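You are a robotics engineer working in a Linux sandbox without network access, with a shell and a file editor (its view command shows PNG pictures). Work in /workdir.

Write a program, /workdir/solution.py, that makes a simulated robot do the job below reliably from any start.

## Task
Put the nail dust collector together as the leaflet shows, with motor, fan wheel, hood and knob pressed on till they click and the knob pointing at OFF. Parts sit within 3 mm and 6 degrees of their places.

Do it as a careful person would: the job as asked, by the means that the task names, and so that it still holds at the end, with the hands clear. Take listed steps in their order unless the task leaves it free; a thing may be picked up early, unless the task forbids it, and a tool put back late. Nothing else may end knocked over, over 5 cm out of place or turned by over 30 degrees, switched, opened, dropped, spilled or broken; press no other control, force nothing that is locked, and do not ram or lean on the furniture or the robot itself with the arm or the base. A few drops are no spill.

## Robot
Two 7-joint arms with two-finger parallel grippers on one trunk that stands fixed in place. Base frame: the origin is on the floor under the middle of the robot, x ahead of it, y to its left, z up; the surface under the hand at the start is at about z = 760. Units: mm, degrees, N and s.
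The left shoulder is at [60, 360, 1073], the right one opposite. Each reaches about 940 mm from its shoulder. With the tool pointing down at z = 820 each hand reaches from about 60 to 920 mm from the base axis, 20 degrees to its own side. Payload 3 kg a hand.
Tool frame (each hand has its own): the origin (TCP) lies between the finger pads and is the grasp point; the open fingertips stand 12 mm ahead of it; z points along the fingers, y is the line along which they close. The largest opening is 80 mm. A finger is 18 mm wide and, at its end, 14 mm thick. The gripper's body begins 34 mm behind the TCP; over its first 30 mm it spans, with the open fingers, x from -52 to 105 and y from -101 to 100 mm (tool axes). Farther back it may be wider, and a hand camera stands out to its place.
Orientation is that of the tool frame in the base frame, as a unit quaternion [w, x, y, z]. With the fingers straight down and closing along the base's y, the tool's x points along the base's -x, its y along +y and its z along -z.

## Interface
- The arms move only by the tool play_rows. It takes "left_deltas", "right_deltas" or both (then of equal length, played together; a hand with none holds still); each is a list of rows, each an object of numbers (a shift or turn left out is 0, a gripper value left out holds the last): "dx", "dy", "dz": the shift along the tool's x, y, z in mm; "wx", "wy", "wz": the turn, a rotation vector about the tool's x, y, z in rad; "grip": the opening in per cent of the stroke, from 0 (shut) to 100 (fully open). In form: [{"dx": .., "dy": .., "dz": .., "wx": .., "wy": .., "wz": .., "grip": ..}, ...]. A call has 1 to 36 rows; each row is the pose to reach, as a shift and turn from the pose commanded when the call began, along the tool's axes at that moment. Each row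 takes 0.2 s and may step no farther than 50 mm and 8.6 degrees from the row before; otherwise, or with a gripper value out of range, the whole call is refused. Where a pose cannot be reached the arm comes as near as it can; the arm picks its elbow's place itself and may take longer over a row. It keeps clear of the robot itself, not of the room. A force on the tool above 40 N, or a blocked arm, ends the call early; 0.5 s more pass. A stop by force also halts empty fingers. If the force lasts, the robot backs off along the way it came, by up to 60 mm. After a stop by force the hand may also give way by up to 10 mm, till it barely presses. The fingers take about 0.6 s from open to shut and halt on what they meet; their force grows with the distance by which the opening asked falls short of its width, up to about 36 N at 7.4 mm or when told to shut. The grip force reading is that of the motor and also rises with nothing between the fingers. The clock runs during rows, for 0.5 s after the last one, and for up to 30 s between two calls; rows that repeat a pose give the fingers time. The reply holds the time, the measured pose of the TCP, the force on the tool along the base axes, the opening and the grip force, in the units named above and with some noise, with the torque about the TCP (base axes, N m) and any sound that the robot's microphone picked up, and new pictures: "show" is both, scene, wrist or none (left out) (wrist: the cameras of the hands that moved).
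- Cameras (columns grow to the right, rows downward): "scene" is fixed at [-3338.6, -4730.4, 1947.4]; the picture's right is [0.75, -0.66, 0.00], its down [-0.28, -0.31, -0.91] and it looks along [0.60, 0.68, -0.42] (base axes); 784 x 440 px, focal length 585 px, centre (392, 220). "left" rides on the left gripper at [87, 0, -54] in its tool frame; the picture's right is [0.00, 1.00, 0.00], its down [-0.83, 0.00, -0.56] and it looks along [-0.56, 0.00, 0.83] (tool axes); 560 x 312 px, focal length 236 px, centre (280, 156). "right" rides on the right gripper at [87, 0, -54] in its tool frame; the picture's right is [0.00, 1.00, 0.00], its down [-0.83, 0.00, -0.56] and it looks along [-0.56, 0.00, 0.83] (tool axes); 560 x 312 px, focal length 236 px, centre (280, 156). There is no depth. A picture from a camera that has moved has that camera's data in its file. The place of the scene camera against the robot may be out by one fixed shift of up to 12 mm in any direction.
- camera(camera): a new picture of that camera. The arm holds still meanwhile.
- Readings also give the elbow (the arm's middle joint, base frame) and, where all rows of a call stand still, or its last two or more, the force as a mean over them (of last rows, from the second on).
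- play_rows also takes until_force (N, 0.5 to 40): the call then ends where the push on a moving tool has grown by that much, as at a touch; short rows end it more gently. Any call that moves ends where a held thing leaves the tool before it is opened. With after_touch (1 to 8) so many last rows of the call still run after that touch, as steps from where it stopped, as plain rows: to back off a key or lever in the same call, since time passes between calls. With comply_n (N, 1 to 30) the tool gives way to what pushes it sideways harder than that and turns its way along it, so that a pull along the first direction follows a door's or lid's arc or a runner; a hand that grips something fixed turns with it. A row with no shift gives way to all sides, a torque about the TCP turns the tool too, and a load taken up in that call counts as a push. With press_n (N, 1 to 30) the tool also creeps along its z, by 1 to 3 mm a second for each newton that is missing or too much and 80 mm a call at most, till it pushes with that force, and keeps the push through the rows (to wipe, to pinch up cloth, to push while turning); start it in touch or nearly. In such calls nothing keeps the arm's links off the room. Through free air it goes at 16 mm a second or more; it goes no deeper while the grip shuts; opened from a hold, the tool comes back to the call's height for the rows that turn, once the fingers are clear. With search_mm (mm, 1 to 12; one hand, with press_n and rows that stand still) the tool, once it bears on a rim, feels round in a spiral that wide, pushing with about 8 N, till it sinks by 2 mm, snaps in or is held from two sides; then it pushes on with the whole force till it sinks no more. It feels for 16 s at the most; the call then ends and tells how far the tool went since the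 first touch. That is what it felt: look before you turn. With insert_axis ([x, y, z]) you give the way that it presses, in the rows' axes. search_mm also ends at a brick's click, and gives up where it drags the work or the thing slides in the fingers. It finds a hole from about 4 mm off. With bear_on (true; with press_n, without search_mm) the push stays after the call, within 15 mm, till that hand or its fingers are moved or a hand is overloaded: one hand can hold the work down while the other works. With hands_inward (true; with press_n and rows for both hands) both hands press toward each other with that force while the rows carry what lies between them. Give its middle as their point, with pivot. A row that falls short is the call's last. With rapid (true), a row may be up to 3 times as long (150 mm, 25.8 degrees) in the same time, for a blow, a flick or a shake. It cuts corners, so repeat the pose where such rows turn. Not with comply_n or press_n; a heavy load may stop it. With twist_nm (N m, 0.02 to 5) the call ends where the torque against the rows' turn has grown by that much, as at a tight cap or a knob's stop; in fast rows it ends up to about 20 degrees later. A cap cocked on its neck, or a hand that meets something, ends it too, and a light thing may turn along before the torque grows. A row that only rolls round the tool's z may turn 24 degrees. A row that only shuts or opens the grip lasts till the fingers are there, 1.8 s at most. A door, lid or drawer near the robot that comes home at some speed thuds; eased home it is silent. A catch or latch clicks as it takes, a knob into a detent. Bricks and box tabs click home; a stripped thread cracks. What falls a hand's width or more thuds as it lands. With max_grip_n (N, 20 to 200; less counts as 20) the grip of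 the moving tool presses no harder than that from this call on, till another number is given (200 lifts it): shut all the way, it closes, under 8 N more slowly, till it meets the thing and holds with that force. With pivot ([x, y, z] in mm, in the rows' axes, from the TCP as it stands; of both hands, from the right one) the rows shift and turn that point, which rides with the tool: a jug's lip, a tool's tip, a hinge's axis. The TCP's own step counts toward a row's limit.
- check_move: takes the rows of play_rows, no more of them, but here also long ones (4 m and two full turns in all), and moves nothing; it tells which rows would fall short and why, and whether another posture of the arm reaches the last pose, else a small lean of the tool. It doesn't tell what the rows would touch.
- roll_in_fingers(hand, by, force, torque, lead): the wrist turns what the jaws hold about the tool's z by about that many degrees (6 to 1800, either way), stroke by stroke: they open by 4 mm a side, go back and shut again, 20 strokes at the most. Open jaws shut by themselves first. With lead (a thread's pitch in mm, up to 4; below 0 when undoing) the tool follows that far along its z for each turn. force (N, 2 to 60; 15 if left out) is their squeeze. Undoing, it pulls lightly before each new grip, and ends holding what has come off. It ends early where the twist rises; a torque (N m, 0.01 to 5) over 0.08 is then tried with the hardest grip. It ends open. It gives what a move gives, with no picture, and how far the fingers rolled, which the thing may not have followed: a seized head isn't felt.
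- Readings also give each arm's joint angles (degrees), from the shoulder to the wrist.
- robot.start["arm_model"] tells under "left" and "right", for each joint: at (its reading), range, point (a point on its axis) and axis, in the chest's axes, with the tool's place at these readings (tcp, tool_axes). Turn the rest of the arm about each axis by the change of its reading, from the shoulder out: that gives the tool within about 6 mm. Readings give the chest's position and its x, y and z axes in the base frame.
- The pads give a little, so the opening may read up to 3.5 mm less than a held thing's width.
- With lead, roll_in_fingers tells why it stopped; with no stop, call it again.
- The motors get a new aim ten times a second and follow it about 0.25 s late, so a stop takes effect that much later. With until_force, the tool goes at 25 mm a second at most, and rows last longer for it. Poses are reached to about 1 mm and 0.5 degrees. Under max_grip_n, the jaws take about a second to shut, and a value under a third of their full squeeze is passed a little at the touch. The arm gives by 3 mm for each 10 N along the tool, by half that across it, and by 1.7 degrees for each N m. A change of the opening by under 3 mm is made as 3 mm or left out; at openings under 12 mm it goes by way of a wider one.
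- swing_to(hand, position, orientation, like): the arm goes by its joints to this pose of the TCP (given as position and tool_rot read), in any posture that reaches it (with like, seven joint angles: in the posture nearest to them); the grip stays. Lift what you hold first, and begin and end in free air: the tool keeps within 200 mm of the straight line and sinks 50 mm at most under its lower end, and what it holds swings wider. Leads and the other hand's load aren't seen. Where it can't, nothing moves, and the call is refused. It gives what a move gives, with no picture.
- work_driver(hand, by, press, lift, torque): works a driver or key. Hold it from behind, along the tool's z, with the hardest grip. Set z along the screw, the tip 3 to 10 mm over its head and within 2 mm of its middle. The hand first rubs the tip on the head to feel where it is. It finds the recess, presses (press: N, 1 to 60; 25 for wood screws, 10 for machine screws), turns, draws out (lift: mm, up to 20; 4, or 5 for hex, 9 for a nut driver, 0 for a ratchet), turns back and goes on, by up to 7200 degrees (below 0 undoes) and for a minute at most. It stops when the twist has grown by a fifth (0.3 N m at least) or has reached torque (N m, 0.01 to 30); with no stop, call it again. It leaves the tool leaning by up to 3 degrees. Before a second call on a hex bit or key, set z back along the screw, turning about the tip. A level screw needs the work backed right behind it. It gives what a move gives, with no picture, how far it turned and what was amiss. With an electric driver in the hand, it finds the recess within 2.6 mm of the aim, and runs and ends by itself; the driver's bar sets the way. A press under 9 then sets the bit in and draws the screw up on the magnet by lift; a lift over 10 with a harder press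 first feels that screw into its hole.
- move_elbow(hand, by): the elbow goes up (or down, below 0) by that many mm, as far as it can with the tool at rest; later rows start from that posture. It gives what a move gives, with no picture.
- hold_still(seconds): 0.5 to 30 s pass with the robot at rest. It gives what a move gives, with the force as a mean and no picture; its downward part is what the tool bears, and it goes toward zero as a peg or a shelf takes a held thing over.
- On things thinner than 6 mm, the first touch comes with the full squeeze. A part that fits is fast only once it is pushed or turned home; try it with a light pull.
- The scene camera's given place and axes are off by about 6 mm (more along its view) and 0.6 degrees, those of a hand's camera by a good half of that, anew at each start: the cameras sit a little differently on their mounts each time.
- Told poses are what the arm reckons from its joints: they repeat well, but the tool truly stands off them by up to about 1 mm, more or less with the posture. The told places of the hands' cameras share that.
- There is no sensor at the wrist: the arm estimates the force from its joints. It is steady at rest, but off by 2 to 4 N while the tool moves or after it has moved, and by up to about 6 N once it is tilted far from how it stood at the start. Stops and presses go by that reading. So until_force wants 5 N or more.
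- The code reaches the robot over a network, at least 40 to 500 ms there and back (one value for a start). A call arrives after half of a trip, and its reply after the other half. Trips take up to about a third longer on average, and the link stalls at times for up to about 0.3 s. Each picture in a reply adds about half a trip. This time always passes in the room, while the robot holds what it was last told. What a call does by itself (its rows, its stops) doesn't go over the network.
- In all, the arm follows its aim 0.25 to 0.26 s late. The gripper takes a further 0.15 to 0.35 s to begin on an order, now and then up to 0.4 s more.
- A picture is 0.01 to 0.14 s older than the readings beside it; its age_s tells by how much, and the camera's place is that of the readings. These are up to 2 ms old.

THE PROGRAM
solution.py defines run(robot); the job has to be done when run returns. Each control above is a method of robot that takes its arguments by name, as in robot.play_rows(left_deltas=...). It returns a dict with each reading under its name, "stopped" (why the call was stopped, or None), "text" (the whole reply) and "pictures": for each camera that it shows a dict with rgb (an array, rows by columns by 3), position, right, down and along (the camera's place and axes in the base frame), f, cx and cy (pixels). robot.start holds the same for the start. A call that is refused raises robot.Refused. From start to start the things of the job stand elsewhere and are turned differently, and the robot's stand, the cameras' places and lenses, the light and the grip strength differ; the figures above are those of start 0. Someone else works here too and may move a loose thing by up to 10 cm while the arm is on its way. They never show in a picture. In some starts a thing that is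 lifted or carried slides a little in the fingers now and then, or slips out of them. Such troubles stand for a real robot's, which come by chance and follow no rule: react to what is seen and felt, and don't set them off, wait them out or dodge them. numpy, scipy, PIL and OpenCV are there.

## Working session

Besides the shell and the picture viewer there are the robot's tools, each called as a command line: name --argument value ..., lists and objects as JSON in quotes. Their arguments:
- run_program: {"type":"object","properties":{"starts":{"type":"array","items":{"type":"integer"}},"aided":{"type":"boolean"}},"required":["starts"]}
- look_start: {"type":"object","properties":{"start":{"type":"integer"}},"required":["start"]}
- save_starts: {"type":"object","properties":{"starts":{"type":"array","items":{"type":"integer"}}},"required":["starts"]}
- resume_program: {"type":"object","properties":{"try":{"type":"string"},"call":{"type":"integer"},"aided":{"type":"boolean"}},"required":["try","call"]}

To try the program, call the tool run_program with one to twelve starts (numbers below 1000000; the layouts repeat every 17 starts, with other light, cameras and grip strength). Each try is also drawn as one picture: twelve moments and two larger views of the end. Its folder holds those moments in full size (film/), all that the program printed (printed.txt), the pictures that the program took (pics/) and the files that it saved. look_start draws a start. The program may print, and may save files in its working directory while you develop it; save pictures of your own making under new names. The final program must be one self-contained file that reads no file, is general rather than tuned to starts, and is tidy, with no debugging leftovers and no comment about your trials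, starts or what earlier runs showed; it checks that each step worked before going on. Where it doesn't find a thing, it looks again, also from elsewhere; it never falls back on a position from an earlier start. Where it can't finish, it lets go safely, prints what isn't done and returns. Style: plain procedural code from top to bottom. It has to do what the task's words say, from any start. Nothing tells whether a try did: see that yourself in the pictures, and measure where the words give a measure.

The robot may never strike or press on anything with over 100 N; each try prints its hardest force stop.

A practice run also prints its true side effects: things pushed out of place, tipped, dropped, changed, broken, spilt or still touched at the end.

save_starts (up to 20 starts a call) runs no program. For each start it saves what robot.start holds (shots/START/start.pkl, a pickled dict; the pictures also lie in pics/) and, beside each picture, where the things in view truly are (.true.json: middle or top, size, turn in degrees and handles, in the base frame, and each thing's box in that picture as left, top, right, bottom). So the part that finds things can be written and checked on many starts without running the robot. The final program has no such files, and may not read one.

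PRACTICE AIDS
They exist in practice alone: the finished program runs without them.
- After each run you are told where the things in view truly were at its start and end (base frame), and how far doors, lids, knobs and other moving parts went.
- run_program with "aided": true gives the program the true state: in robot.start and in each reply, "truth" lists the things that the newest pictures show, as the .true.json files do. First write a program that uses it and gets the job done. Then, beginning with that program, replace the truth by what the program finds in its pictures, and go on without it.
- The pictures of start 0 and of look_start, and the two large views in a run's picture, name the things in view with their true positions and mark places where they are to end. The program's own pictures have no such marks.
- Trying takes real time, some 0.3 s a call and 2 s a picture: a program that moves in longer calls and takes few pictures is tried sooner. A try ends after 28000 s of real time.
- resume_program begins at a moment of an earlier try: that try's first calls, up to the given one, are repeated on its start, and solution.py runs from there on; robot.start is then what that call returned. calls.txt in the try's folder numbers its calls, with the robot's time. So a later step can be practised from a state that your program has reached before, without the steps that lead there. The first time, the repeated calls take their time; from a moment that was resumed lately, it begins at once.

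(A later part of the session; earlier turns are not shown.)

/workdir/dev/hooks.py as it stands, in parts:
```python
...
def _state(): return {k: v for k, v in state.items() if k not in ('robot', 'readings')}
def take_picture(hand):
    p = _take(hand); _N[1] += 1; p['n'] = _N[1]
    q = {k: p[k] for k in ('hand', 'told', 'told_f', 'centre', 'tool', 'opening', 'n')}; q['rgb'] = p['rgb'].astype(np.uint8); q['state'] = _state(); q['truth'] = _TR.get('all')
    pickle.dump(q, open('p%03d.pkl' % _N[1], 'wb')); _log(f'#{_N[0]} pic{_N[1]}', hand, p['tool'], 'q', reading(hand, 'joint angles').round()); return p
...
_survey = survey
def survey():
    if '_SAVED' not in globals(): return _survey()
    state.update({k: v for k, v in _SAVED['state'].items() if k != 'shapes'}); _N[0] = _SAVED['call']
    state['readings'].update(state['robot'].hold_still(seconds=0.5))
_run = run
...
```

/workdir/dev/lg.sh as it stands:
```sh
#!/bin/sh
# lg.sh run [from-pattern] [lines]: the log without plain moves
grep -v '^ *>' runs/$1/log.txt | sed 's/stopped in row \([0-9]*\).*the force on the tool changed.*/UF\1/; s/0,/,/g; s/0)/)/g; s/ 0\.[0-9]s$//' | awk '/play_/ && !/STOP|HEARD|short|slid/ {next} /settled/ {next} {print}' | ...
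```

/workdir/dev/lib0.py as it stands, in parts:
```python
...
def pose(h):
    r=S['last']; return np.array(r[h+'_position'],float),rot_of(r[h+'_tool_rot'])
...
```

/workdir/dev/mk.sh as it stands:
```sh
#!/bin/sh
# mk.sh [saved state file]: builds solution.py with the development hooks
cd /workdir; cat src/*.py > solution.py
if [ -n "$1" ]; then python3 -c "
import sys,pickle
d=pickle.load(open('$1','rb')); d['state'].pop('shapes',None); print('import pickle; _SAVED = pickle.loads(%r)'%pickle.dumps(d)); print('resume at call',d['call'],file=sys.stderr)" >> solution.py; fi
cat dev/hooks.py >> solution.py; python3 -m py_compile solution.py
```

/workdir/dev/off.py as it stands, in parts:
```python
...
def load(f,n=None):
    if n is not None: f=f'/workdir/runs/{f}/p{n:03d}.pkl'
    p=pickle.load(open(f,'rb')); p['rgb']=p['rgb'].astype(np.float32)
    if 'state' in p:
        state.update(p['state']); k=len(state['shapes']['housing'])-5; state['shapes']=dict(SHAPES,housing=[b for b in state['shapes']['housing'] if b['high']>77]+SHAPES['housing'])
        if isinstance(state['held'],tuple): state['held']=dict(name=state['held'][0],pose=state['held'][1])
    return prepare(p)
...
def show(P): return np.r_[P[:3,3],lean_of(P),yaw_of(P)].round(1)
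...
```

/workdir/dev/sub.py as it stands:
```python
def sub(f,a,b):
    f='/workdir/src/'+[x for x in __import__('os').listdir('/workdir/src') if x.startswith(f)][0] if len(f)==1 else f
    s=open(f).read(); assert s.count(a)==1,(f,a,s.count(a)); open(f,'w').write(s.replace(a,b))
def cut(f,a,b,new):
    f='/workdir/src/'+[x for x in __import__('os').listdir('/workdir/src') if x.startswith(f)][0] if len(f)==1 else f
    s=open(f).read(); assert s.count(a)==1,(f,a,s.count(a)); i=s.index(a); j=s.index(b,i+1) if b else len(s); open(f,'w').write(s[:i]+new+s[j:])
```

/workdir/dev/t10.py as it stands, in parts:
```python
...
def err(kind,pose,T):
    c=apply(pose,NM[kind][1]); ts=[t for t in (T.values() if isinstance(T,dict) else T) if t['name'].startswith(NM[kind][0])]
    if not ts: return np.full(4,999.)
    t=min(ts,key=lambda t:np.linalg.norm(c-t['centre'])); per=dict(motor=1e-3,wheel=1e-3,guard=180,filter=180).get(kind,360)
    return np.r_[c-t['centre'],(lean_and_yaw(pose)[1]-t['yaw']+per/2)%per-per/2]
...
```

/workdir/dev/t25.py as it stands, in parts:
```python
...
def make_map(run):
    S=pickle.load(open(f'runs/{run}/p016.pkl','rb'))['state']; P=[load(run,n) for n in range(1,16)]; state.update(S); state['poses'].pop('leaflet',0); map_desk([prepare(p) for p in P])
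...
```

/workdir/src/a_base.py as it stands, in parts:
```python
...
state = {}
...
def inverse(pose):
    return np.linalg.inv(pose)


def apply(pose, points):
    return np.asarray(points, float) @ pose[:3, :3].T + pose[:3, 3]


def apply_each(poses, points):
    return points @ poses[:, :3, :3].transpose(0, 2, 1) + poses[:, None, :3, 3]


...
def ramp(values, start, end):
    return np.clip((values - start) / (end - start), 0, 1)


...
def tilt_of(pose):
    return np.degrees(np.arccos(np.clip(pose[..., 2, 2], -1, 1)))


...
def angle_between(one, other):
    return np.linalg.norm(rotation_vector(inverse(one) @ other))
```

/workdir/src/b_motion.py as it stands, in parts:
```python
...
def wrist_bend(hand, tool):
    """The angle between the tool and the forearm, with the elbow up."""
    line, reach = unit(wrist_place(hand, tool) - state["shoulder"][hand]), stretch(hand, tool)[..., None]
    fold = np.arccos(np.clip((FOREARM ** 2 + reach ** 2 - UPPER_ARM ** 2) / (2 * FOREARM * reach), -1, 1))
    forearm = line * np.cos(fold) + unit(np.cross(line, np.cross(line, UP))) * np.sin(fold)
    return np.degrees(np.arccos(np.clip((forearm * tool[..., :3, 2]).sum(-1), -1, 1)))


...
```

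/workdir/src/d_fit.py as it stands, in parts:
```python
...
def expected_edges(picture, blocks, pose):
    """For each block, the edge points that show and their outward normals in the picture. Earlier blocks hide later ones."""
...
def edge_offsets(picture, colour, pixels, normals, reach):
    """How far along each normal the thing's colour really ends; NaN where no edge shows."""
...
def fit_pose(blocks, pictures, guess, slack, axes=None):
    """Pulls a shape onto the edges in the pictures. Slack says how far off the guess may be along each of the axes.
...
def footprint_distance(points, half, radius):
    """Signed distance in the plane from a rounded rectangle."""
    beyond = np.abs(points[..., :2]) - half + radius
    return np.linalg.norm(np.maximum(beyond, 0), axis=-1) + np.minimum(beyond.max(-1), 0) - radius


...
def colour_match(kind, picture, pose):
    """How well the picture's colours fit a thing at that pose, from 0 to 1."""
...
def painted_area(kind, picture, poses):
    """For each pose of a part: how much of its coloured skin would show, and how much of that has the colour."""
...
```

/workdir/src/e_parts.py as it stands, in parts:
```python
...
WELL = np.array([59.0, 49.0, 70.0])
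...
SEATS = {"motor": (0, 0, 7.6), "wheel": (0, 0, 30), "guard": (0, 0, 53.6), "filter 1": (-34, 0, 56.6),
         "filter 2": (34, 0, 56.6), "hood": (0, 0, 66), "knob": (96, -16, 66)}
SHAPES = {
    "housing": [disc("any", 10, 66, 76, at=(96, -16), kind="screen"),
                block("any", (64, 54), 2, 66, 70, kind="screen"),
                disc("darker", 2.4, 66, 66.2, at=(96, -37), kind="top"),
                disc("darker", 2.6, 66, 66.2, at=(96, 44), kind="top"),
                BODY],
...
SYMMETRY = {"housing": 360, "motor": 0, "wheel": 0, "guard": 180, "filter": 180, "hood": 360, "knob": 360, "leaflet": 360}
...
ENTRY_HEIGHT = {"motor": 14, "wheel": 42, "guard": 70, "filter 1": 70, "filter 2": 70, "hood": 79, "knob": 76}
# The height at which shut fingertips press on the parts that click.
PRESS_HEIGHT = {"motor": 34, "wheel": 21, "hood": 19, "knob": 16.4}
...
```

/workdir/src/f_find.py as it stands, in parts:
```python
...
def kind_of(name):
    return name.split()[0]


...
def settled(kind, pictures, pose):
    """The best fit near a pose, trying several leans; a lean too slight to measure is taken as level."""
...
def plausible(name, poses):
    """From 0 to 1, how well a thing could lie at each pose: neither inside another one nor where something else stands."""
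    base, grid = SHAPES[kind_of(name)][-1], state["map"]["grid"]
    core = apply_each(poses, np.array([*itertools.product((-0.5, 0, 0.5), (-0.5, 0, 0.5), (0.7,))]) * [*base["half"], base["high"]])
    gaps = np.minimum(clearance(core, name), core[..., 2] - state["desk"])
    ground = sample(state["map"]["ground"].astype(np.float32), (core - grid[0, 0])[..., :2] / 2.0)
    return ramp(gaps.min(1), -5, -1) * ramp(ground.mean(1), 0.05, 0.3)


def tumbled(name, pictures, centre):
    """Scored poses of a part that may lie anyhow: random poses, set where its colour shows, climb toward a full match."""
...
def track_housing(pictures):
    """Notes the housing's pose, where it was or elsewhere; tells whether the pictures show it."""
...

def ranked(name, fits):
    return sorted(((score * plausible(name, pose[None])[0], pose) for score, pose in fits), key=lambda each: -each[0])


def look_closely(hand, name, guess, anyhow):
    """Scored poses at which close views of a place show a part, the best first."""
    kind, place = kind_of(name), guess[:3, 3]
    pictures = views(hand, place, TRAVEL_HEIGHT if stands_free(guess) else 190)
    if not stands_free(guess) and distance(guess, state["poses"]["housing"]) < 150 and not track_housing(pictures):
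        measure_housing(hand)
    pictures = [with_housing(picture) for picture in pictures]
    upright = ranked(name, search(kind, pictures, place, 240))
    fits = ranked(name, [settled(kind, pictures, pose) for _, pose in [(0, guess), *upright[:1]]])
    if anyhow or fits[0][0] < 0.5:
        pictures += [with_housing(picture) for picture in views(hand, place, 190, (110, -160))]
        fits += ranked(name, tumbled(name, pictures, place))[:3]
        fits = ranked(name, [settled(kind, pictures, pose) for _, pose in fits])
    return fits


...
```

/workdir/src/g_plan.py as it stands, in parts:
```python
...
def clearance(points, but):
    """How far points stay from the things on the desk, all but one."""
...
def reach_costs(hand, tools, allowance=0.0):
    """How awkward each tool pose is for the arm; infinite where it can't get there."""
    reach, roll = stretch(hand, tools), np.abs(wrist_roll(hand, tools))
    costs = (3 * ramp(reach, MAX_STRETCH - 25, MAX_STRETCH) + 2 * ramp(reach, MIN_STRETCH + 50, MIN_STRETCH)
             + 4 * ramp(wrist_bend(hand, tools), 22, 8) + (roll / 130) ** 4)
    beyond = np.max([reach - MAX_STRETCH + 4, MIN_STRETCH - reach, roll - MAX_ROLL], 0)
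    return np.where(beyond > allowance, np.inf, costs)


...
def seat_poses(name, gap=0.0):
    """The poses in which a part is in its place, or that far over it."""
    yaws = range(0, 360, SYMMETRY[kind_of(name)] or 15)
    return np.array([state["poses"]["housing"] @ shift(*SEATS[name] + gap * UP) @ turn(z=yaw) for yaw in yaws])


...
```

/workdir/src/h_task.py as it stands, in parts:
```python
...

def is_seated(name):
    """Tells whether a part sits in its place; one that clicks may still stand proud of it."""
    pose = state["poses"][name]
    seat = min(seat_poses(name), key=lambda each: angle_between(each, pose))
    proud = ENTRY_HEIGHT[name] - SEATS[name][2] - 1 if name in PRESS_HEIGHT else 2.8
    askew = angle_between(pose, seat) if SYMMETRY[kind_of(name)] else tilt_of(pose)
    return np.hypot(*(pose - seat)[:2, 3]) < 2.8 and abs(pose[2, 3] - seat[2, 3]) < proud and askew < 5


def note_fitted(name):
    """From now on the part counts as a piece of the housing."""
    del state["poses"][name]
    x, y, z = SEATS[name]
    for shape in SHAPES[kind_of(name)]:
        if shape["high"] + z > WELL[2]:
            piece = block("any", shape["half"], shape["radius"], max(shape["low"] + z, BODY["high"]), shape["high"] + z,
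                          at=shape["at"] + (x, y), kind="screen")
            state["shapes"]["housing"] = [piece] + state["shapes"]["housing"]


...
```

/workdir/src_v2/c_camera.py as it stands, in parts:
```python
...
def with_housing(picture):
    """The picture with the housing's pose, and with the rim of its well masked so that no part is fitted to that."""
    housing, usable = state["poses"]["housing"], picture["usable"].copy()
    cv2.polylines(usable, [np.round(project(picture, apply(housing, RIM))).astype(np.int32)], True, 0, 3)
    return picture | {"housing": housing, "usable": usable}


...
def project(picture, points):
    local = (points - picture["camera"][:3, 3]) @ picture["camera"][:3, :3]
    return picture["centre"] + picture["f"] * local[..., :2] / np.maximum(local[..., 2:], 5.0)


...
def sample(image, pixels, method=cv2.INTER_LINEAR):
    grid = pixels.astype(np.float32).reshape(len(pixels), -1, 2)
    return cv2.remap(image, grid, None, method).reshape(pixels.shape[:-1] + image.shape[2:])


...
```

```bash
cd /workdir; cat > /tmp/e1.py <<'EOF'
exec(open('/workdir/dev/sub.py').read())
sub('g','ramp(wrist_bend(hand, tools), 22, 8)','ramp(wrist_bend(hand, tools), 32, 18)')
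sub('e','''# The height at which shut fingertips press''','''# How low a part can lie in the well, with the parts before it fitted.
WELL_FLOOR = {"motor": 7, "wheel": 7, "guard": 30, "filter": 56, "hood": 66, "knob": 66}
# The height at which shut fingertips press''')
sub('f','''    gaps = np.minimum(clearance(core, name), core[..., 2] - state["desk"])
''','''    in_well = footprint_distance(apply(inverse(state["poses"]["housing"]), core), WELL[:2], 0) < 0
    gaps = np.minimum(clearance(core, name), core[..., 2] - state["desk"] - in_well * WELL_FLOOR[kind_of(name)])
''')
sub('/workdir/dev/hooks.py',"q['state'] = _state();","q['state'] = {k: v for k, v in _state().items() if k != 'map'};")
sub('/workdir/dev/hooks.py',"    if '_SAVED' not in globals(): return _survey()\n","    if '_SAVED' not in globals():\n        _survey(); pickle.dump({k: v for k, v in state['map'].items() if k != 'grid'} | {'grid': state['map']['grid'].astype(np.float32)}, open('map.pk', 'wb')); return\n")
EOF
python3 /tmp/e1.py
cat > dev/t26.py <<'EOF'
exec(open('/workdir/dev/t25.py').read().split("if __name__=='__main__':\n  for m")[0])
run,name='019_start16','filter 2'
make_map(run); P=[load(run,n) for n in (39,40)]; state['held']=None; print(track_housing(P)); P=[with_housing(p) for p in P]
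print([k for k in state['poses']])
for nm in ('filter 1','filter 2'):
    g=seat_poses(nm)[0]; s,q=settled('filter',P,g); print(nm,s,show(inverse(state['poses']['housing'])@q),plausible(nm,q[None]))
F=ranked(name,tumbled(name,P,P[0]['tool'][:3,3]))[:3]; F=ranked(name,[settled(kind_of(name),P,f[1]) for f in F])
print(*['\n   %.2f %s %s'%(s,show(q),err(kind_of(name),q,P[0]['truth'])) for s,q in F])
EOF
python3 dev/t26.py
```

```text
True
['hood', 'housing', 'filter 1', 'filter 2', 'knob', 'leaflet']
filter 1 0.1390506506749733 [-31.5  -0.8  46.  -12.   -2.2  -2.5] [0.19]
filter 2 0.3599545479484395 [34.6 -0.2 56.4 -0.   0.   0. ] [0.]

   0.21 [788.8  34.1 825.8  -9.   -6.1  12.1] [  4.65 -19.18   5.56  -1.89] 
   0.16 [795.9  14.2 813.5   8.7   3.5  18.8] [ 13.61 -42.42  -6.68   4.76] 
   0.16 [ 797.1   15.   811.    12.6    5.2 -158.8] [ 15.11 -42.38  -9.35   7.18]
```

```bash
cd /workdir; cat >> dev/t26.py <<'EOF'
for k in ('filter 1','filter 2'): print(k,show(inverse(state['poses']['housing'])@state['poses'][k]))
g=seat_poses('filter 2')[0]; s,q=settled('filter',P,g)
print(fit_pose(SHAPES['filter'],P,q,(1,1,1,.001,.001,1))[1],[colour_match('filter',p,q) for p in P],[painted_area('filter',p,q[None]) for p in P])
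print([ (b['at'],b['half'],b['low'],b['high']) for b in state['shapes']['housing']])
base, grid = SHAPES['filter'][-1], state["map"]["grid"]
core = apply_each(q[None], np.array([*itertools.product((-0.5, 0, 0.5), (-0.5, 0, 0.5), (0.7,))]) * [*base["half"], base["high"]])
print(clearance(core,'filter 2'),sample(state["map"]["ground"].astype(np.float32), (core - grid[0, 0])[..., :2] / 2.0))
EOF
python3 dev/t26.py | tail -6; cat dev/ov.py dev/pm.py; python3 dev/pm.py out/a.png 2 1.5 019_start16:39,40
```

```text
   0.16 [ 797.1   15.   811.    12.6    5.2 -158.8] [ 15.11 -42.38  -9.35   7.18]
filter 1 [-159.6 -325.8    4.9    0.7   -0.4   95.1]
filter 2 [  33.7   -0.1   56.5   -0.     0.  -179.9]
[0.38 0.37] [np.float64(1.0), np.float64(0.9635514011587164)] [(array([5293.56]), array([2926.23])), (array([5648.78]), array([2711.31]))]
[(array([ 96., -16.]), array([10., 10.]), 66, 76), (array([0., 0.]), array([64., 54.]), 66, 70), (array([ 96., -37.]), array([2.4, 2.4]), 66, 66.2), (array([96., 44.]), array([2.6, 2.6]), 66, 66.2), (array([22.,  0.]), array([100.,  70.]), 0, 66)]
[[23.82 37.35 24.28 23.82 24.4  24.28 11.45 11.45 11.46]] [[0.03 0.   0.   0.   0.   0.   0.03 0.02 0.03]]
def overlay(p,items,centre,half,size=420):
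    s=size/2/half; u=np.array(centre,float); M=np.array([[-s,0,size/2+s*u[0]],[0,-s,size/2+s*u[1]]])
    im=cv2.warpAffine(p['rgb'],M,(size,size),flags=cv2.INTER_CUBIC); im=np.ascontiguousarray((255*(np.clip(im,0,255)/255)**.7).astype(np.uint8)[:,:,::-1])
    for blocks,P,col in items:
        for c,pts,px,n in expected_edges(p,blocks,P):
            for q in px: cv2.circle(im,tuple(((M[:,:2]@q+M[:,2])*16).astype(int)),16,col,-1,cv2.LINE_AA,4)
    return im
# pm.py out.png cols scale run:num ...   montage of saved pictures
import sys,pickle,cv2,numpy as np
out,cols,sc=sys.argv[1],int(sys.argv[2]),float(sys.argv[3]); ims=[]
for a in sys.argv[4:]:
    r,ns=a.split(':')
    for n in ns.split(','):
        im=cv2.resize(pickle.load(open(f'/workdir/runs/{r}/p{int(n):03d}.pkl','rb'))['rgb'][:,:,::-1].copy(),None,fx=sc,fy=sc,interpolation=cv2.INTER_CUBIC)
        cv2.putText(im,f'{r}:{n}',(4,14),0,.5,(0,255,255),1); ims.append(im)
while len(ims)%cols: ims.append(0*ims[0])
cv2.imwrite(out,np.vstack([np.hstack(ims[i:i+cols]) for i in range(0,len(ims),cols)]))
```

View /workdir/out/a.png

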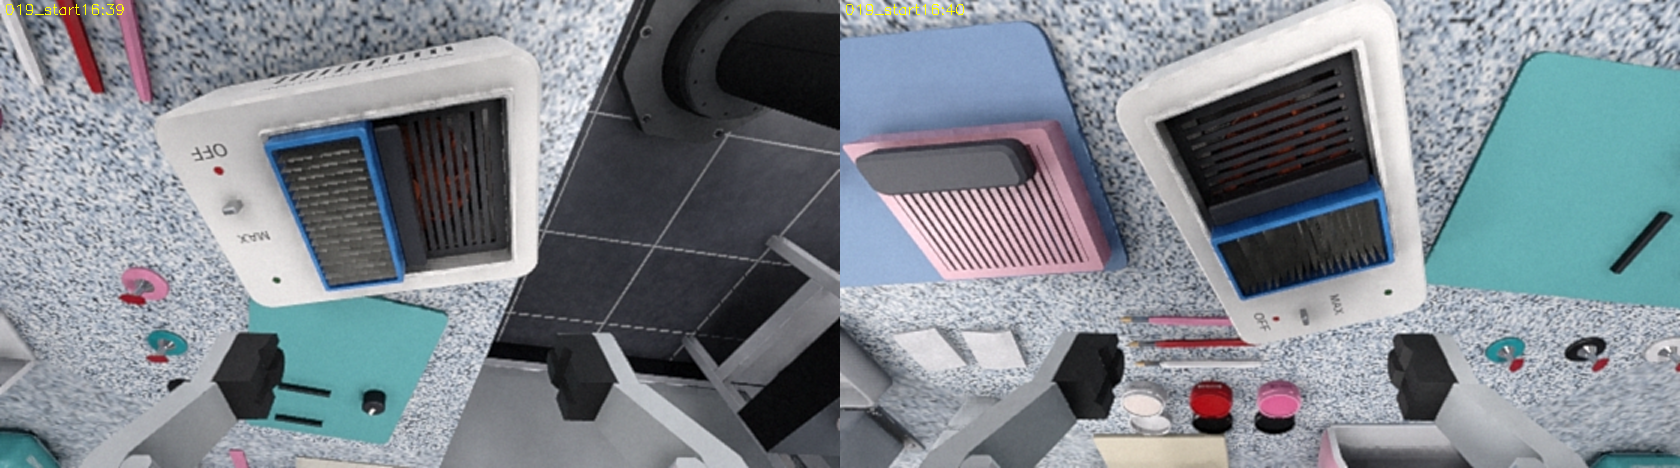

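```bash
cd /workdir; cat > /tmp/e1.py <<'EOF'
exec(open('/workdir/dev/sub.py').read())
sub('f','ramp(ground.mean(1), 0.05, 0.3)','ramp(np.maximum(ground, in_well).mean(1), 0.05, 0.3)')
EOF
python3 /tmp/e1.py
cat > dev/t27.py <<'EOF'
exec(open('/workdir/dev/t25.py').read().split("if __name__=='__main__':\n  for m")[0])
def ov2(p,blocks,q,half=70,size=560):
    c=project(p,apply(q,[[0,0,blocks[-1]['high']]]))[0]; s=size/2/half; M=np.array([[s,0,size/2-s*c[0]],[0,s,size/2-s*c[1]]])
    im=cv2.warpAffine(p['rgb'],M,(size,size),flags=cv2.INTER_CUBIC); im=np.ascontiguousarray((255*(np.clip(im,0,255)/255)**.7).astype(np.uint8)[:,:,::-1])
    for col,pts,px,n in expected_edges(p,blocks,q):
        o=edge_offsets(p,col,px,n,2)
        for x,oo in zip(px,o): cv2.circle(im,tuple(((M[:,:2]@x+M[:,2])*16).astype(int)),24,(0,255,0) if abs(oo)<.9 else (0,255,255) if oo==oo else (0,0,255),-1,cv2.LINE_AA,4)
    return im
if __name__=='__main__':
    run='019_start16'; P=[load(run,n) for n in (39,40)]; state['held']=None; track_housing(P); P=[with_housing(p) for p in P]
    g=seat_poses('filter 2')[0]; s,q=settled('filter',P,g); print(s)
    cv2.imwrite('out/a.png',np.hstack([ov2(p,SHAPES['filter'],q) for p in P]))
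EOF
python3 dev/t27.py
```

```text
0.3599545479484395
```

View /workdir/out/a.png

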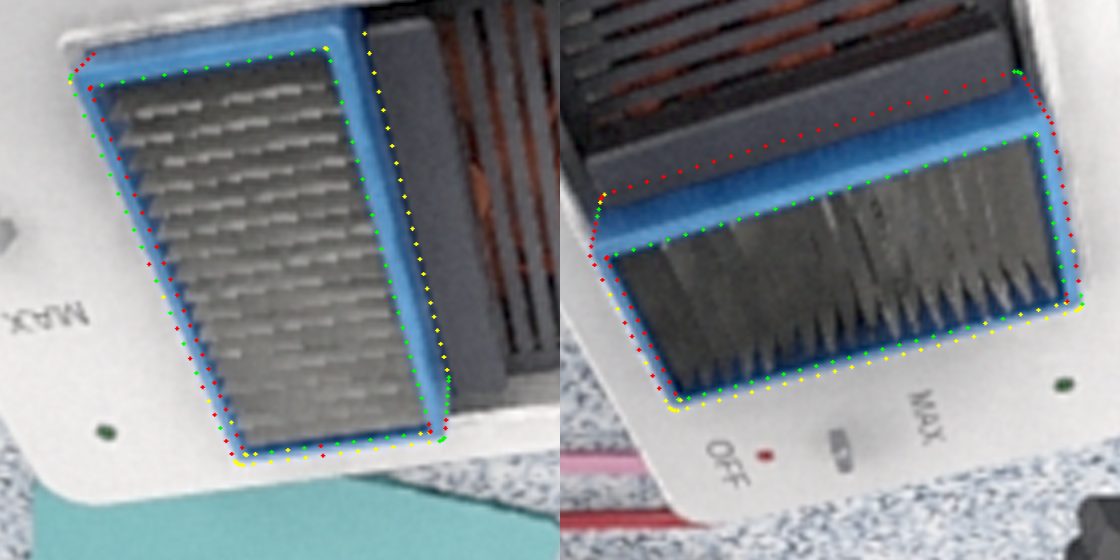

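```bash
cd /workdir; cat > /tmp/e1.py <<'EOF'
exec(open('/workdir/dev/sub.py').read())
cut('f','def ranked(name, fits):','def look_closely','''def ranked(name, fits):
    """Sorts scored poses, the best first. One in the part's seat counts more, as the seat hides some of its edges."""
    weighed = [(score * plausible(name, pose[None])[0] * (1.5 if in_seat(name, pose) else 1), pose) for score, pose in fits]
    return sorted(weighed, key=lambda each: -each[0])


''')
cut('h','def is_seated(name):','def note_fitted','')
sub('f','def ranked(name, fits):','''def in_seat(name, pose):
    """Tells whether a part sits in its place at that pose; one that clicks may still stand proud of it."""
    seat = min(seat_poses(name), key=lambda each: angle_between(each, pose))
    proud = ENTRY_HEIGHT[name] - SEATS[name][2] - 1 if name in PRESS_HEIGHT else 2.8
    askew = angle_between(pose, seat) if SYMMETRY[kind_of(name)] else tilt_of(pose)
    return np.hypot(*(pose - seat)[:2, 3]) < 2.8 and abs(pose[2, 3] - seat[2, 3]) < proud and askew < 5


def ranked(name, fits):''')
s=open('/workdir/src/h_task.py').read().replace('is_seated(name)','in_seat(name, state["poses"][name])'); open('/workdir/src/h_task.py','w').write(s)
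EOF
python3 /tmp/e1.py; python3 dev/t26.py | head -4; sh dev/mk.sh
```

```text
True
['hood', 'housing', 'filter 1', 'filter 2', 'knob', 'leaflet']
filter 1 0.1390506506749733 [-31.5  -0.8  46.  -12.   -2.2  -2.5] [1.]
filter 2 0.3599545479484395 [34.6 -0.2 56.4 -0.   0.   0. ] [1.]
```

run_program --starts '[5,8,12,13,16,14,9,15]' --aided true

```text
start 5: the program ran to its end; ended at 463 s after 229 calls; force stops 0; side effects: none; picture: runs/020_start5/film.png
truly, at the start (base frame, mm): dust collector housing middle [756.0, -81.0, 790.0], turned -102.0 degrees; fan guard middle [799.0, 287.0, 765.0], turned 70.0 degrees; filter cassette middle [605.0, -428.0, 769.0], turned -99.0 degrees; filter cassette middle [702.0, -454.0, 769.0], turned -16.0 degrees; fan motor middle [747.0, 95.0, 775.0], turned -104.0 degrees; fan wheel middle [844.0, 108.0, 768.0], turned 127.0 degrees; grille hood middle [695.0, -287.0, 775.0], turned 113.0 degrees; speed knob middle [763.0, 168.0, 766.0], turned -14.0 degrees; teal parts board middle [828.0, 172.0, 758.0], turned -104.0 degrees; blue parts board middle [685.0, -358.0, 755.0], turned -106.0 degrees
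truly, at the end (base frame, mm): dust collector housing middle [757.0, -80.0, 790.0], turned -102.0 degrees; fan guard middle [761.0, -60.0, 813.0], turned 78.0 degrees; filter cassette middle [755.0, -92.0, 820.0], turned -101.0 degrees; filter cassette middle [768.0, -25.0, 820.0], turned -101.0 degrees; grille hood middle [761.0, -59.0, 835.0], turned -101.0 degrees; speed knob middle [727.0, -150.0, 826.0], turned -103.0 degrees
truly, parts that move: acetone pump slides from 0 (shut) to 8 (open) mm: -0 at the start, -0 to -0 on the way, -0 at the end; drill bit turns from 0 (shut) to 360 (open) degrees: 0 at the start, 0 to 0 on the way, 0 at the end
Fitted the motor.
Fitted the wheel.
Fitted the guard.
Fitted the filter 1.
Fitted the filter 2.
Fitted the hood.
Fitted the knob.
calls [229, 53] cpu 75

start 8: the program ran to its end; ended at 516 s after 249 calls; force stops 1, the hardest at 67 N; side effects: none; picture: runs/020_start8/film.png
truly, at the start (base frame, mm): dust collector housing middle [668.0, 162.0, 788.0], turned -86.0 degrees; fan guard middle [720.0, 499.0, 767.0], turned 100.0 degrees; filter cassette middle [654.0, -217.0, 767.0], turned 5.0 degrees; filter cassette middle [759.0, -197.0, 767.0], turned 56.0 degrees; fan motor middle [573.0, 345.0, 773.0], turned -90.0 degrees; fan wheel middle [673.0, 362.0, 767.0], turned -90.0 degrees; grille hood middle [683.0, -60.0, 774.0], turned -1.0 degrees; speed knob middle [571.0, 420.0, 765.0], turned 0.0 degrees; blue parts board middle [689.0, -125.0, 753.0], turned -85.0 degrees; teal parts board middle [633.0, 440.0, 757.0], turned -90.0 degrees; cotton pad middle [909.0, -184.0, 754.0], its own corners [[871.0, -167.0, 753.0], [888.0, -214.0, 753.0], [948.0, -201.0,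 753.0], [930.0, -154.0, 753.0]], 100% lying open; practice nail middle [838.0, 339.0, 761.0], turned -84.0 degrees; gel brush middle [824.0, 89.0, 755.0], turned -84.0 degrees; cotton pad middle [899.0, -115.0, 754.0], its own corners [[864.0, -92.0, 753.0], [873.0, -141.0, 753.0], [934.0, -139.0, 753.0], [925.0, -89.0, 753.0]], 100% lying open
truly, at the end (base frame, mm): dust collector housing middle [668.0, 162.0, 788.0], turned -86.0 degrees; fan guard middle [665.0, 183.0, 812.0], turned 94.0 degrees; filter cassette middle [668.0, 149.0, 818.0], turned -86.0 degrees; grille hood middle [666.0, 183.0, 834.0], turned -86.0 degrees; speed knob middle [657.0, 86.0, 825.0], turned -90.0 degrees; teal parts board middle [633.0, 440.0, 757.0], turned -90.0 degrees
truly, parts that move: acetone pump slides from 0 (shut) to 8 (open) mm: -0 at the start, -0 to -0 on the way, -0 at the end; pink curing lamp ten second button slides from 0 (shut) to 3 (open) mm: -0 at the start, -0 to -0 on the way, -0 at the end; pink curing lamp thirty second button slides from 0 (shut) to 3 (open) mm: -0 at the start, -0 to -0 on the way, -0 at the end; pink curing lamp sixty second button slides from 0 (shut) to 3 (open) mm: -0 at the start, -0 to -0 on the way, -0 at the end
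Fitted the motor.
Fitted the wheel.
Fitted the guard.
Fitted the filter 1.
Fitted the filter 2.
Fitted the hood.
Fitted the knob.
calls [249, 58] cpu 93

start 12: the program ran to its end; ended at 499 s after 225 calls; force stops 0; side effects: none; picture: runs/020_start12/film.png
truly, at the start (base frame, mm): dust collector housing middle [749.0, -113.0, 800.0], turned -6.0 degrees; fan guard middle [879.0, 222.0, 780.0], turned -11.0 degrees; filter cassette middle [610.0, -480.0, 779.0], turned 27.0 degrees; filter cassette middle [738.0, -505.0, 779.0], turned -162.0 degrees; fan motor middle [742.0, 44.0, 785.0], turned 69.0 degrees; fan wheel middle [832.0, 32.0, 779.0], turned -106.0 degrees; grille hood middle [703.0, -319.0, 786.0], turned -52.0 degrees; speed knob middle [750.0, 116.0, 777.0], turned -16.0 degrees; blue parts board middle [696.0, -394.0, 765.0], turned -104.0 degrees
truly, at the end (base frame, mm): dust collector housing middle [748.0, -113.0, 800.0], turned -6.0 degrees; fan guard middle [725.0, -110.0, 824.0], turned -6.0 degrees; fan wheel middle [726.0, -111.0, 803.0], turned -108.0 degrees; grille hood middle [726.0, -111.0, 846.0], turned -6.0 degrees; speed knob middle [820.0, -136.0, 837.0], turned -6.0 degrees
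truly, parts that move: acetone pump slides from 0 (shut) to 8 (open) mm: -0 at the start, -0 to -0 on the way, -0 at the end
Fitted the motor.
Fitted the wheel.
Fitted the guard.
Fitted the filter 2.
Fitted the filter 1.
Fitted the hood.
Fitted the knob.
calls [225, 50] cpu 73

start 13: the program ran to its end; ended at 581 s after 266 calls; force stops 0; side effects: none; picture: runs/020_start13/film.png
truly, at the start (base frame, mm): dust collector housing middle [782.0, -14.0, 800.0], turned -94.0 degrees; fan guard middle [831.0, 336.0, 783.0], turned 127.0 degrees; filter cassette middle [672.0, -357.0, 779.0], turned 64.0 degrees; filter cassette middle [825.0, -370.0, 779.0], turned -42.0 degrees; fan motor middle [739.0, 144.0, 785.0], turned 12.0 degrees; fan wheel middle [835.0, 172.0, 779.0], turned -91.0 degrees; grille hood middle [731.0, -205.0, 786.0], turned 80.0 degrees; speed knob middle [734.0, 231.0, 776.0], turned -1.0 degrees; blue parts board middle [746.0, -279.0, 765.0], turned -96.0 degrees; teal parts board middle [796.0, 251.0, 769.0], turned -91.0 degrees
truly, at the end (base frame, mm): dust collector housing middle [783.0, -13.0, 800.0], turned -94.0 degrees; fan guard middle [785.0, 8.0, 824.0], turned 87.0 degrees; filter cassette middle [782.0, -25.0, 830.0], turned 87.0 degrees; grille hood middle [784.0, 9.0, 846.0], turned -94.0 degrees; speed knob middle [762.0, -86.0, 837.0], turned -94.0 degrees
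Fitted the motor.
Fitted the wheel.
Fitted the guard.
Fitted the filter 1.
Fitted the filter 2.
Fitted the hood.
Fitted the knob.
calls [266, 61] cpu 90

start 16: the program ran to its end; ended at 513 s after 239 calls; force stops 0; side effects: none; picture: runs/020_start16/film.png
truly, at the start (base frame, mm): dust collector housing middle [771.0, 52.0, 801.0], turned 14.0 degrees; fan guard middle [858.0, 368.0, 783.0], turned -102.0 degrees; filter cassette middle [674.0, -308.0, 780.0], turned 109.0 degrees; filter cassette middle [826.0, -323.0, 780.0], turned 179.0 degrees; fan motor middle [739.0, 233.0, 786.0], turned -102.0 degrees; fan wheel middle [841.0, 229.0, 779.0], turned -102.0 degrees; grille hood middle [770.0, -170.0, 786.0], turned -90.0 degrees; speed knob middle [770.0, 345.0, 777.0], turned 162.0 degrees; teal parts board middle [818.0, 313.0, 769.0], turned -102.0 degrees; blue parts board middle [750.0, -236.0, 766.0], turned -90.0 degrees
truly, at the end (base frame, mm): dust collector housing middle [771.0, 52.0, 801.0], turned 14.0 degrees; grille hood middle [750.0, 46.0, 846.0], turned 14.0 degrees; speed knob middle [847.0, 55.0, 837.0], turned 14.0 degrees
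truly, parts that move: acetone pump slides from 0 (shut) to 8 (open) mm: -0 at the start, -0 to -0 on the way, -0 at the end
Fitted the motor.
Fitted the wheel.
Fitted the guard.
Fitted the filter 2.
Fitted the filter 1.
Fitted the hood.
Fitted the knob.
calls [239, 56] cpu 89

start 14: the program ran to its end; ended at 628 s after 331 calls; force stops 0; side effects: none; picture: runs/020_start14/film.png
truly, at the start (base frame, mm): dust collector housing middle [665.0, 336.0, 795.0], turned -72.0 degrees; fan guard middle [576.0, 683.0, 776.0], turned -157.0 degrees; filter cassette middle [679.0, -33.0, 774.0], turned -140.0 degrees; filter cassette middle [796.0, -25.0, 774.0], turned 17.0 degrees; fan motor middle [590.0, 498.0, 780.0], turned -70.0 degrees; fan wheel middle [678.0, 548.0, 773.0], turned -70.0 degrees; grille hood middle [729.0, 115.0, 780.0], turned -73.0 degrees; speed knob middle [561.0, 549.0, 771.0], turned -29.0 degrees; teal parts board middle [614.0, 607.0, 763.0], turned -70.0 degrees
truly, at the end (base frame, mm): dust collector housing middle [663.0, 335.0, 795.0], turned -73.0 degrees; filter cassette middle [667.0, 323.0, 825.0], turned -73.0 degrees; grille hood middle [657.0, 356.0, 840.0], turned -73.0 degrees; speed knob middle [669.0, 259.0, 831.0], turned -75.0 degrees
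truly, parts that move: acetone pump slides from 0 (shut) to 8 (open) mm: -0 at the start, -0 to -0 on the way, -0 at the end
Fitted the motor.
Fitted the wheel.
Fitted the guard.
Fitted the filter 1.
Fitted the filter 2.
Fitted the hood.
Fitted the knob.
calls [331, 69] cpu 79

start 9: the program ran to its end; ended at 544 s after 259 calls; force stops 0; side effects: none; picture: runs/020_start9/film.png
truly, at the start (base frame, mm): dust collector housing middle [657.0, 25.0, 798.0], turned -96.0 degrees; fan guard middle [649.0, 396.0, 778.0], turned -85.0 degrees; filter cassette middle [564.0, -338.0, 777.0], turned -81.0 degrees; filter cassette middle [693.0, -344.0, 777.0], turned 5.0 degrees; fan motor middle [571.0, 188.0, 783.0], turned -90.0 degrees; fan wheel middle [657.0, 215.0, 776.0], turned -22.0 degrees; grille hood middle [604.0, -190.0, 783.0], turned -61.0 degrees; speed knob middle [569.0, 263.0, 774.0], turned 0.0 degrees; blue parts board middle [642.0, -261.0, 763.0], turned -85.0 degrees; teal parts board middle [631.0, 283.0, 766.0], turned -90.0 degrees; cotton pad middle [821.0, -364.0, 763.0], its own corners [[786.0, -341.0, 763.0], [796.0, -391.0, 763.0], [857.0, -386.0, 763.0], [846.0, -337.0, 763.0]], 100% lying open; cotton pad middle [821.0, -295.0, 764.0], its own corners [[790.0, -267.0, 763.0], [791.0, -316.0, 763.0], [852.0, -323.0, 763.0], [850.0, -273.0, 763.0]], 100% lying open; instrument tray middle [827.0, -512.0, 775.0], turned -90.0 degrees
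truly, at the end (base frame, mm): dust collector housing middle [657.0, 25.0, 798.0], turned -96.0 degrees; fan guard middle [659.0, 47.0, 821.0], turned -96.0 degrees; filter cassette middle [655.0, 13.0, 828.0], turned -95.0 degrees; grille hood middle [659.0, 47.0, 843.0], turned -96.0 degrees; speed knob middle [633.0, -47.0, 834.0], turned -97.0 degrees; dust collector leaflet middle [607.0, 703.0, 893.0], turned -88.0 degrees
truly, parts that move: acetone pump slides from 0 (shut) to 8 (open) mm: -0 at the start, -0 to -0 on the way, -0 at the end
Fitted the motor.
Fitted the wheel.
Fitted the guard.
Fitted the filter 1.
Fitted the filter 2.
Fitted the hood.
Fitted the knob.
calls [259, 60] cpu 100

start 15: the program ran to its end; ended at 489 s after 214 calls; force stops 0; side effects: none; picture: runs/020_start15/film.png
truly, at the start (base frame, mm): dust collector housing middle [655.0, 227.0, 800.0], turned -88.0 degrees; fan guard middle [663.0, 573.0, 778.0], turned 14.0 degrees; filter cassette middle [593.0, -142.0, 779.0], turned -9.0 degrees; filter cassette middle [716.0, -143.0, 779.0], turned 7.0 degrees; fan motor middle [557.0, 381.0, 785.0], turned 3.0 degrees; fan wheel middle [640.0, 452.0, 779.0], turned -75.0 degrees; grille hood middle [675.0, 7.0, 786.0], turned -83.0 degrees; speed knob middle [558.0, 448.0, 777.0], turned -12.0 degrees; blue parts board middle [663.0, -61.0, 765.0], turned -83.0 degrees; teal parts board middle [582.0, 518.0, 769.0], turned -75.0 degrees; cotton pad middle [847.0, -132.0, 766.0], its own corners [[809.0, -113.0, 765.0], [824.0, -161.0, 765.0], [884.0, -151.0, 765.0], [869.0, -103.0, 765.0]], 100% lying open; cotton pad middle [840.0, -64.0, 766.0], its own corners [[806.0, -39.0, 765.0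], [812.0, -88.0, 765.0], [873.0, -89.0, 765.0], [866.0, -39.0, 765.0]], 100% lying open; instrument tray middle [867.0, -279.0, 777.0], turned -84.0 degrees
truly, at the end (base frame, mm): dust collector housing middle [655.0, 227.0, 800.0], turned -88.0 degrees; filter cassette middle [655.0, 215.0, 830.0], turned -88.0 degrees; grille hood middle [654.0, 249.0, 846.0], turned -88.0 degrees; speed knob middle [642.0, 152.0, 837.0], turned -88.0 degrees; teal parts board middle [582.0, 517.0, 769.0], turned -75.0 degrees
truly, parts that move: acetone pump slides from 0 (shut) to 8 (open) mm: -0 at the start, -0 to -0 on the way, -0 at the end; pink curing lamp ten second button slides from 0 (shut) to 3 (open) mm: -0 at the start, -0 to -0 on the way, -0 at the end; pink curing lamp thirty second button slides from 0 (shut) to 3 (open) mm: -0 at the start, -0 to -0 on the way, -0 at the end; pink curing lamp sixty second button slides from 0 (shut) to 3 (open) mm: -0 at the start, -0 to -0 on the way, -0 at the end
Fitted the motor.
Fitted the wheel.
Fitted the guard.
Fitted the filter 1.
Fitted the filter 2.
Fitted the hood.
Fitted the knob.
calls [214, 49] cpu 74
```

```bash
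cd /workdir; grep -n "STOP" runs/020_start8/log.txt | grep -v "changed" | cut -c1-260; for s in 5 8 9 12 13 14 15 16; do echo "start $s:" $(grep -E "=====|< pick_up|< set_down|< press_home|< lower_into|< measure_housing|< line_up None" runs/020_start$s/log.txt | awk '{if($1=="=====")printf "\n %s:",$2; else printf " %s=%s",substr($2,1,5),substr($3,1,1)}'); done
```

```text
445:    #183 t=378.8 play_ r n=3 p (683.10, -101.30, 875.20) F (1.00, 0.60, -1.90) w 0.00 STOP stopped in row 3 (right hand): the held thing left the tool; the commanded pose is now the measured one
577:      #245 t=507.2 play_ l n=4 p (656.10, 85.60, 828.60) F (2.40, -0.20, -0.60) w 26.90 HEARD snap : snap|stops so far: 1, the hardest at 6 STOP stopped in row 4 (left hand): the force on the tool passed its limit at 67 N (the readings are from after the s
start 5: motor: pick_=T lower=T wheel: pick_=T lower=T guard: pick_=T lower=T filter: pick_=T lower=T filter: pick_=T lower=T hood: pick_=T lower=T press=N knob: pick_=T lower=T
start 8: motor: pick_=F pick_=T lower=T wheel: pick_=T lower=T guard: pick_=T lower=T filter: pick_=T lower=T filter: pick_=T lower=T hood: pick_=T line_=N pick_=T lower=T press=N knob: pick_=T lower=T
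start 9: motor: pick_=T lower=T wheel: pick_=F pick_=T lower=T guard: pick_=T lower=T filter: pick_=T lower=T filter: pick_=T lower=T hood: pick_=T line_=N pick_=T lower=T press=N knob: pick_=T lower=T
start 12: motor: pick_=T lower=T wheel: pick_=T lower=T guard: pick_=T lower=T filter: pick_=T lower=T filter: pick_=T lower=T hood: pick_=T lower=T press=N knob: pick_=T lower=T
start 13: motor: pick_=T lower=T wheel: pick_=F pick_=T line_=N pick_=T lower=T guard: pick_=T lower=T filter: pick_=T lower=F lower=T filter: pick_=T lower=T hood: pick_=T lower=T press=N knob: pick_=T lower=T
start 14: motor: pick_=F pick_=T lower=T wheel: pick_=T lower=T guard: pick_=T lower=F lower=T filter: pick_=T lower=T filter: pick_=T lower=T hood: pick_=T lower=T press=N knob: pick_=T lower=F lower=F lower=F lower=F set_d=N measu=N pick_=T lower=T
start 15: motor: pick_=T lower=T wheel: pick_=T lower=T guard: pick_=T lower=T filter: pick_=T lower=T filter: pick_=T lower=T hood: pick_=T lower=T press=N knob: pick_=T lower=T
start 16: motor: pick_=T lower=T wheel: pick_=T lower=T guard: pick_=T lower=T filter: pick_=T lower=T filter: pick_=T lower=T hood: pick_=T lower=T press=N knob: pick_=F pick_=T lower=T
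```

```bash
cd /workdir; sh dev/lg.sh 020_start8 "===== knob" 70
```

```text
===== knob after call 222
< plan_move {cost:0.76, hand:left, grip:[0., 0., 14.5, -0., 0., -20.0], spot:None}
    #225 pic55 left [571.3, 419.7, 889.3, 0.3, -0., -58.3] q [2., 11., -9., 134., 3., 34., -67.0]
    #227 pic56 left [570.6, 420.3, 889.7, 0., -0.1, 41.5] q [13., 12., -19., 135., 7., 34., 30.0]
  < look_closely ((0.96, [571., 418.8, 755., -0., -0., 0.7]), (0.96, [570.9, 418.8, 755., -0., -0., 0.8]))
< measure None [571., 418.8, 755., -0., -0., 0.7] ERR [-0., -1.2, -1.8, 0.7]
  < plan_move {cost:0.23, hand:left, grip:[0., 0., 14.5, -0., 0., -20.0], spot:None}
    #230 pic57 left [570.7, 418., 795.2, -0.1, 0., -19.1] q [3., 25., -8., 133., 9., 22., -32.0]
    fit (pic57) moved [1.1, -0.3, 0., -0., -0., 0.1] [0.94]
  < pick_up True
      #237 pic58 left [656.8, 86.2, 855.3, 0.1, -0.1, -105.8] q [17., 35., 8., 103., -7., 43., -77.0]
      held moved [0., 0.1, -1.7, -0., -0., 0.0]
    < look_at_held pic58 ERR [-0.1, -0.8, 0.1, 4.1]
      fit (pic58) moved [-0.3, 0.3, -0., 0., 0., 0.1] [0.69]
    < track_housing True
  < line_up [657.1, 86.2, 816.3, -0., 0., -86.0] [666.3, 183.1, 750.3, -0., 0., -86.0] ERR [-0.2, -0.4, 0.3, 0.0]
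    #240 t=500.1 play_ l n=9 until_force=6 p (657.2, 85.8, 836.9) F (1.3, 1.0, -0.1) w 26.90 STOP UF6
      #245 t=507.2 play_ l n=4 p (656.1, 85.6, 828.6) F (2.4, -0.2, -0.6) w 26.90 HEARD snap : snap|stops so far: 1, the hardest at 6 STOP stopped in row 4 (left hand): the force on the tool
    < push None
  < lower_into_seat True [96.5, -16.9, 65.8, 0.1, -0.1, 0.1]
  < let_go None
< move_part None
```

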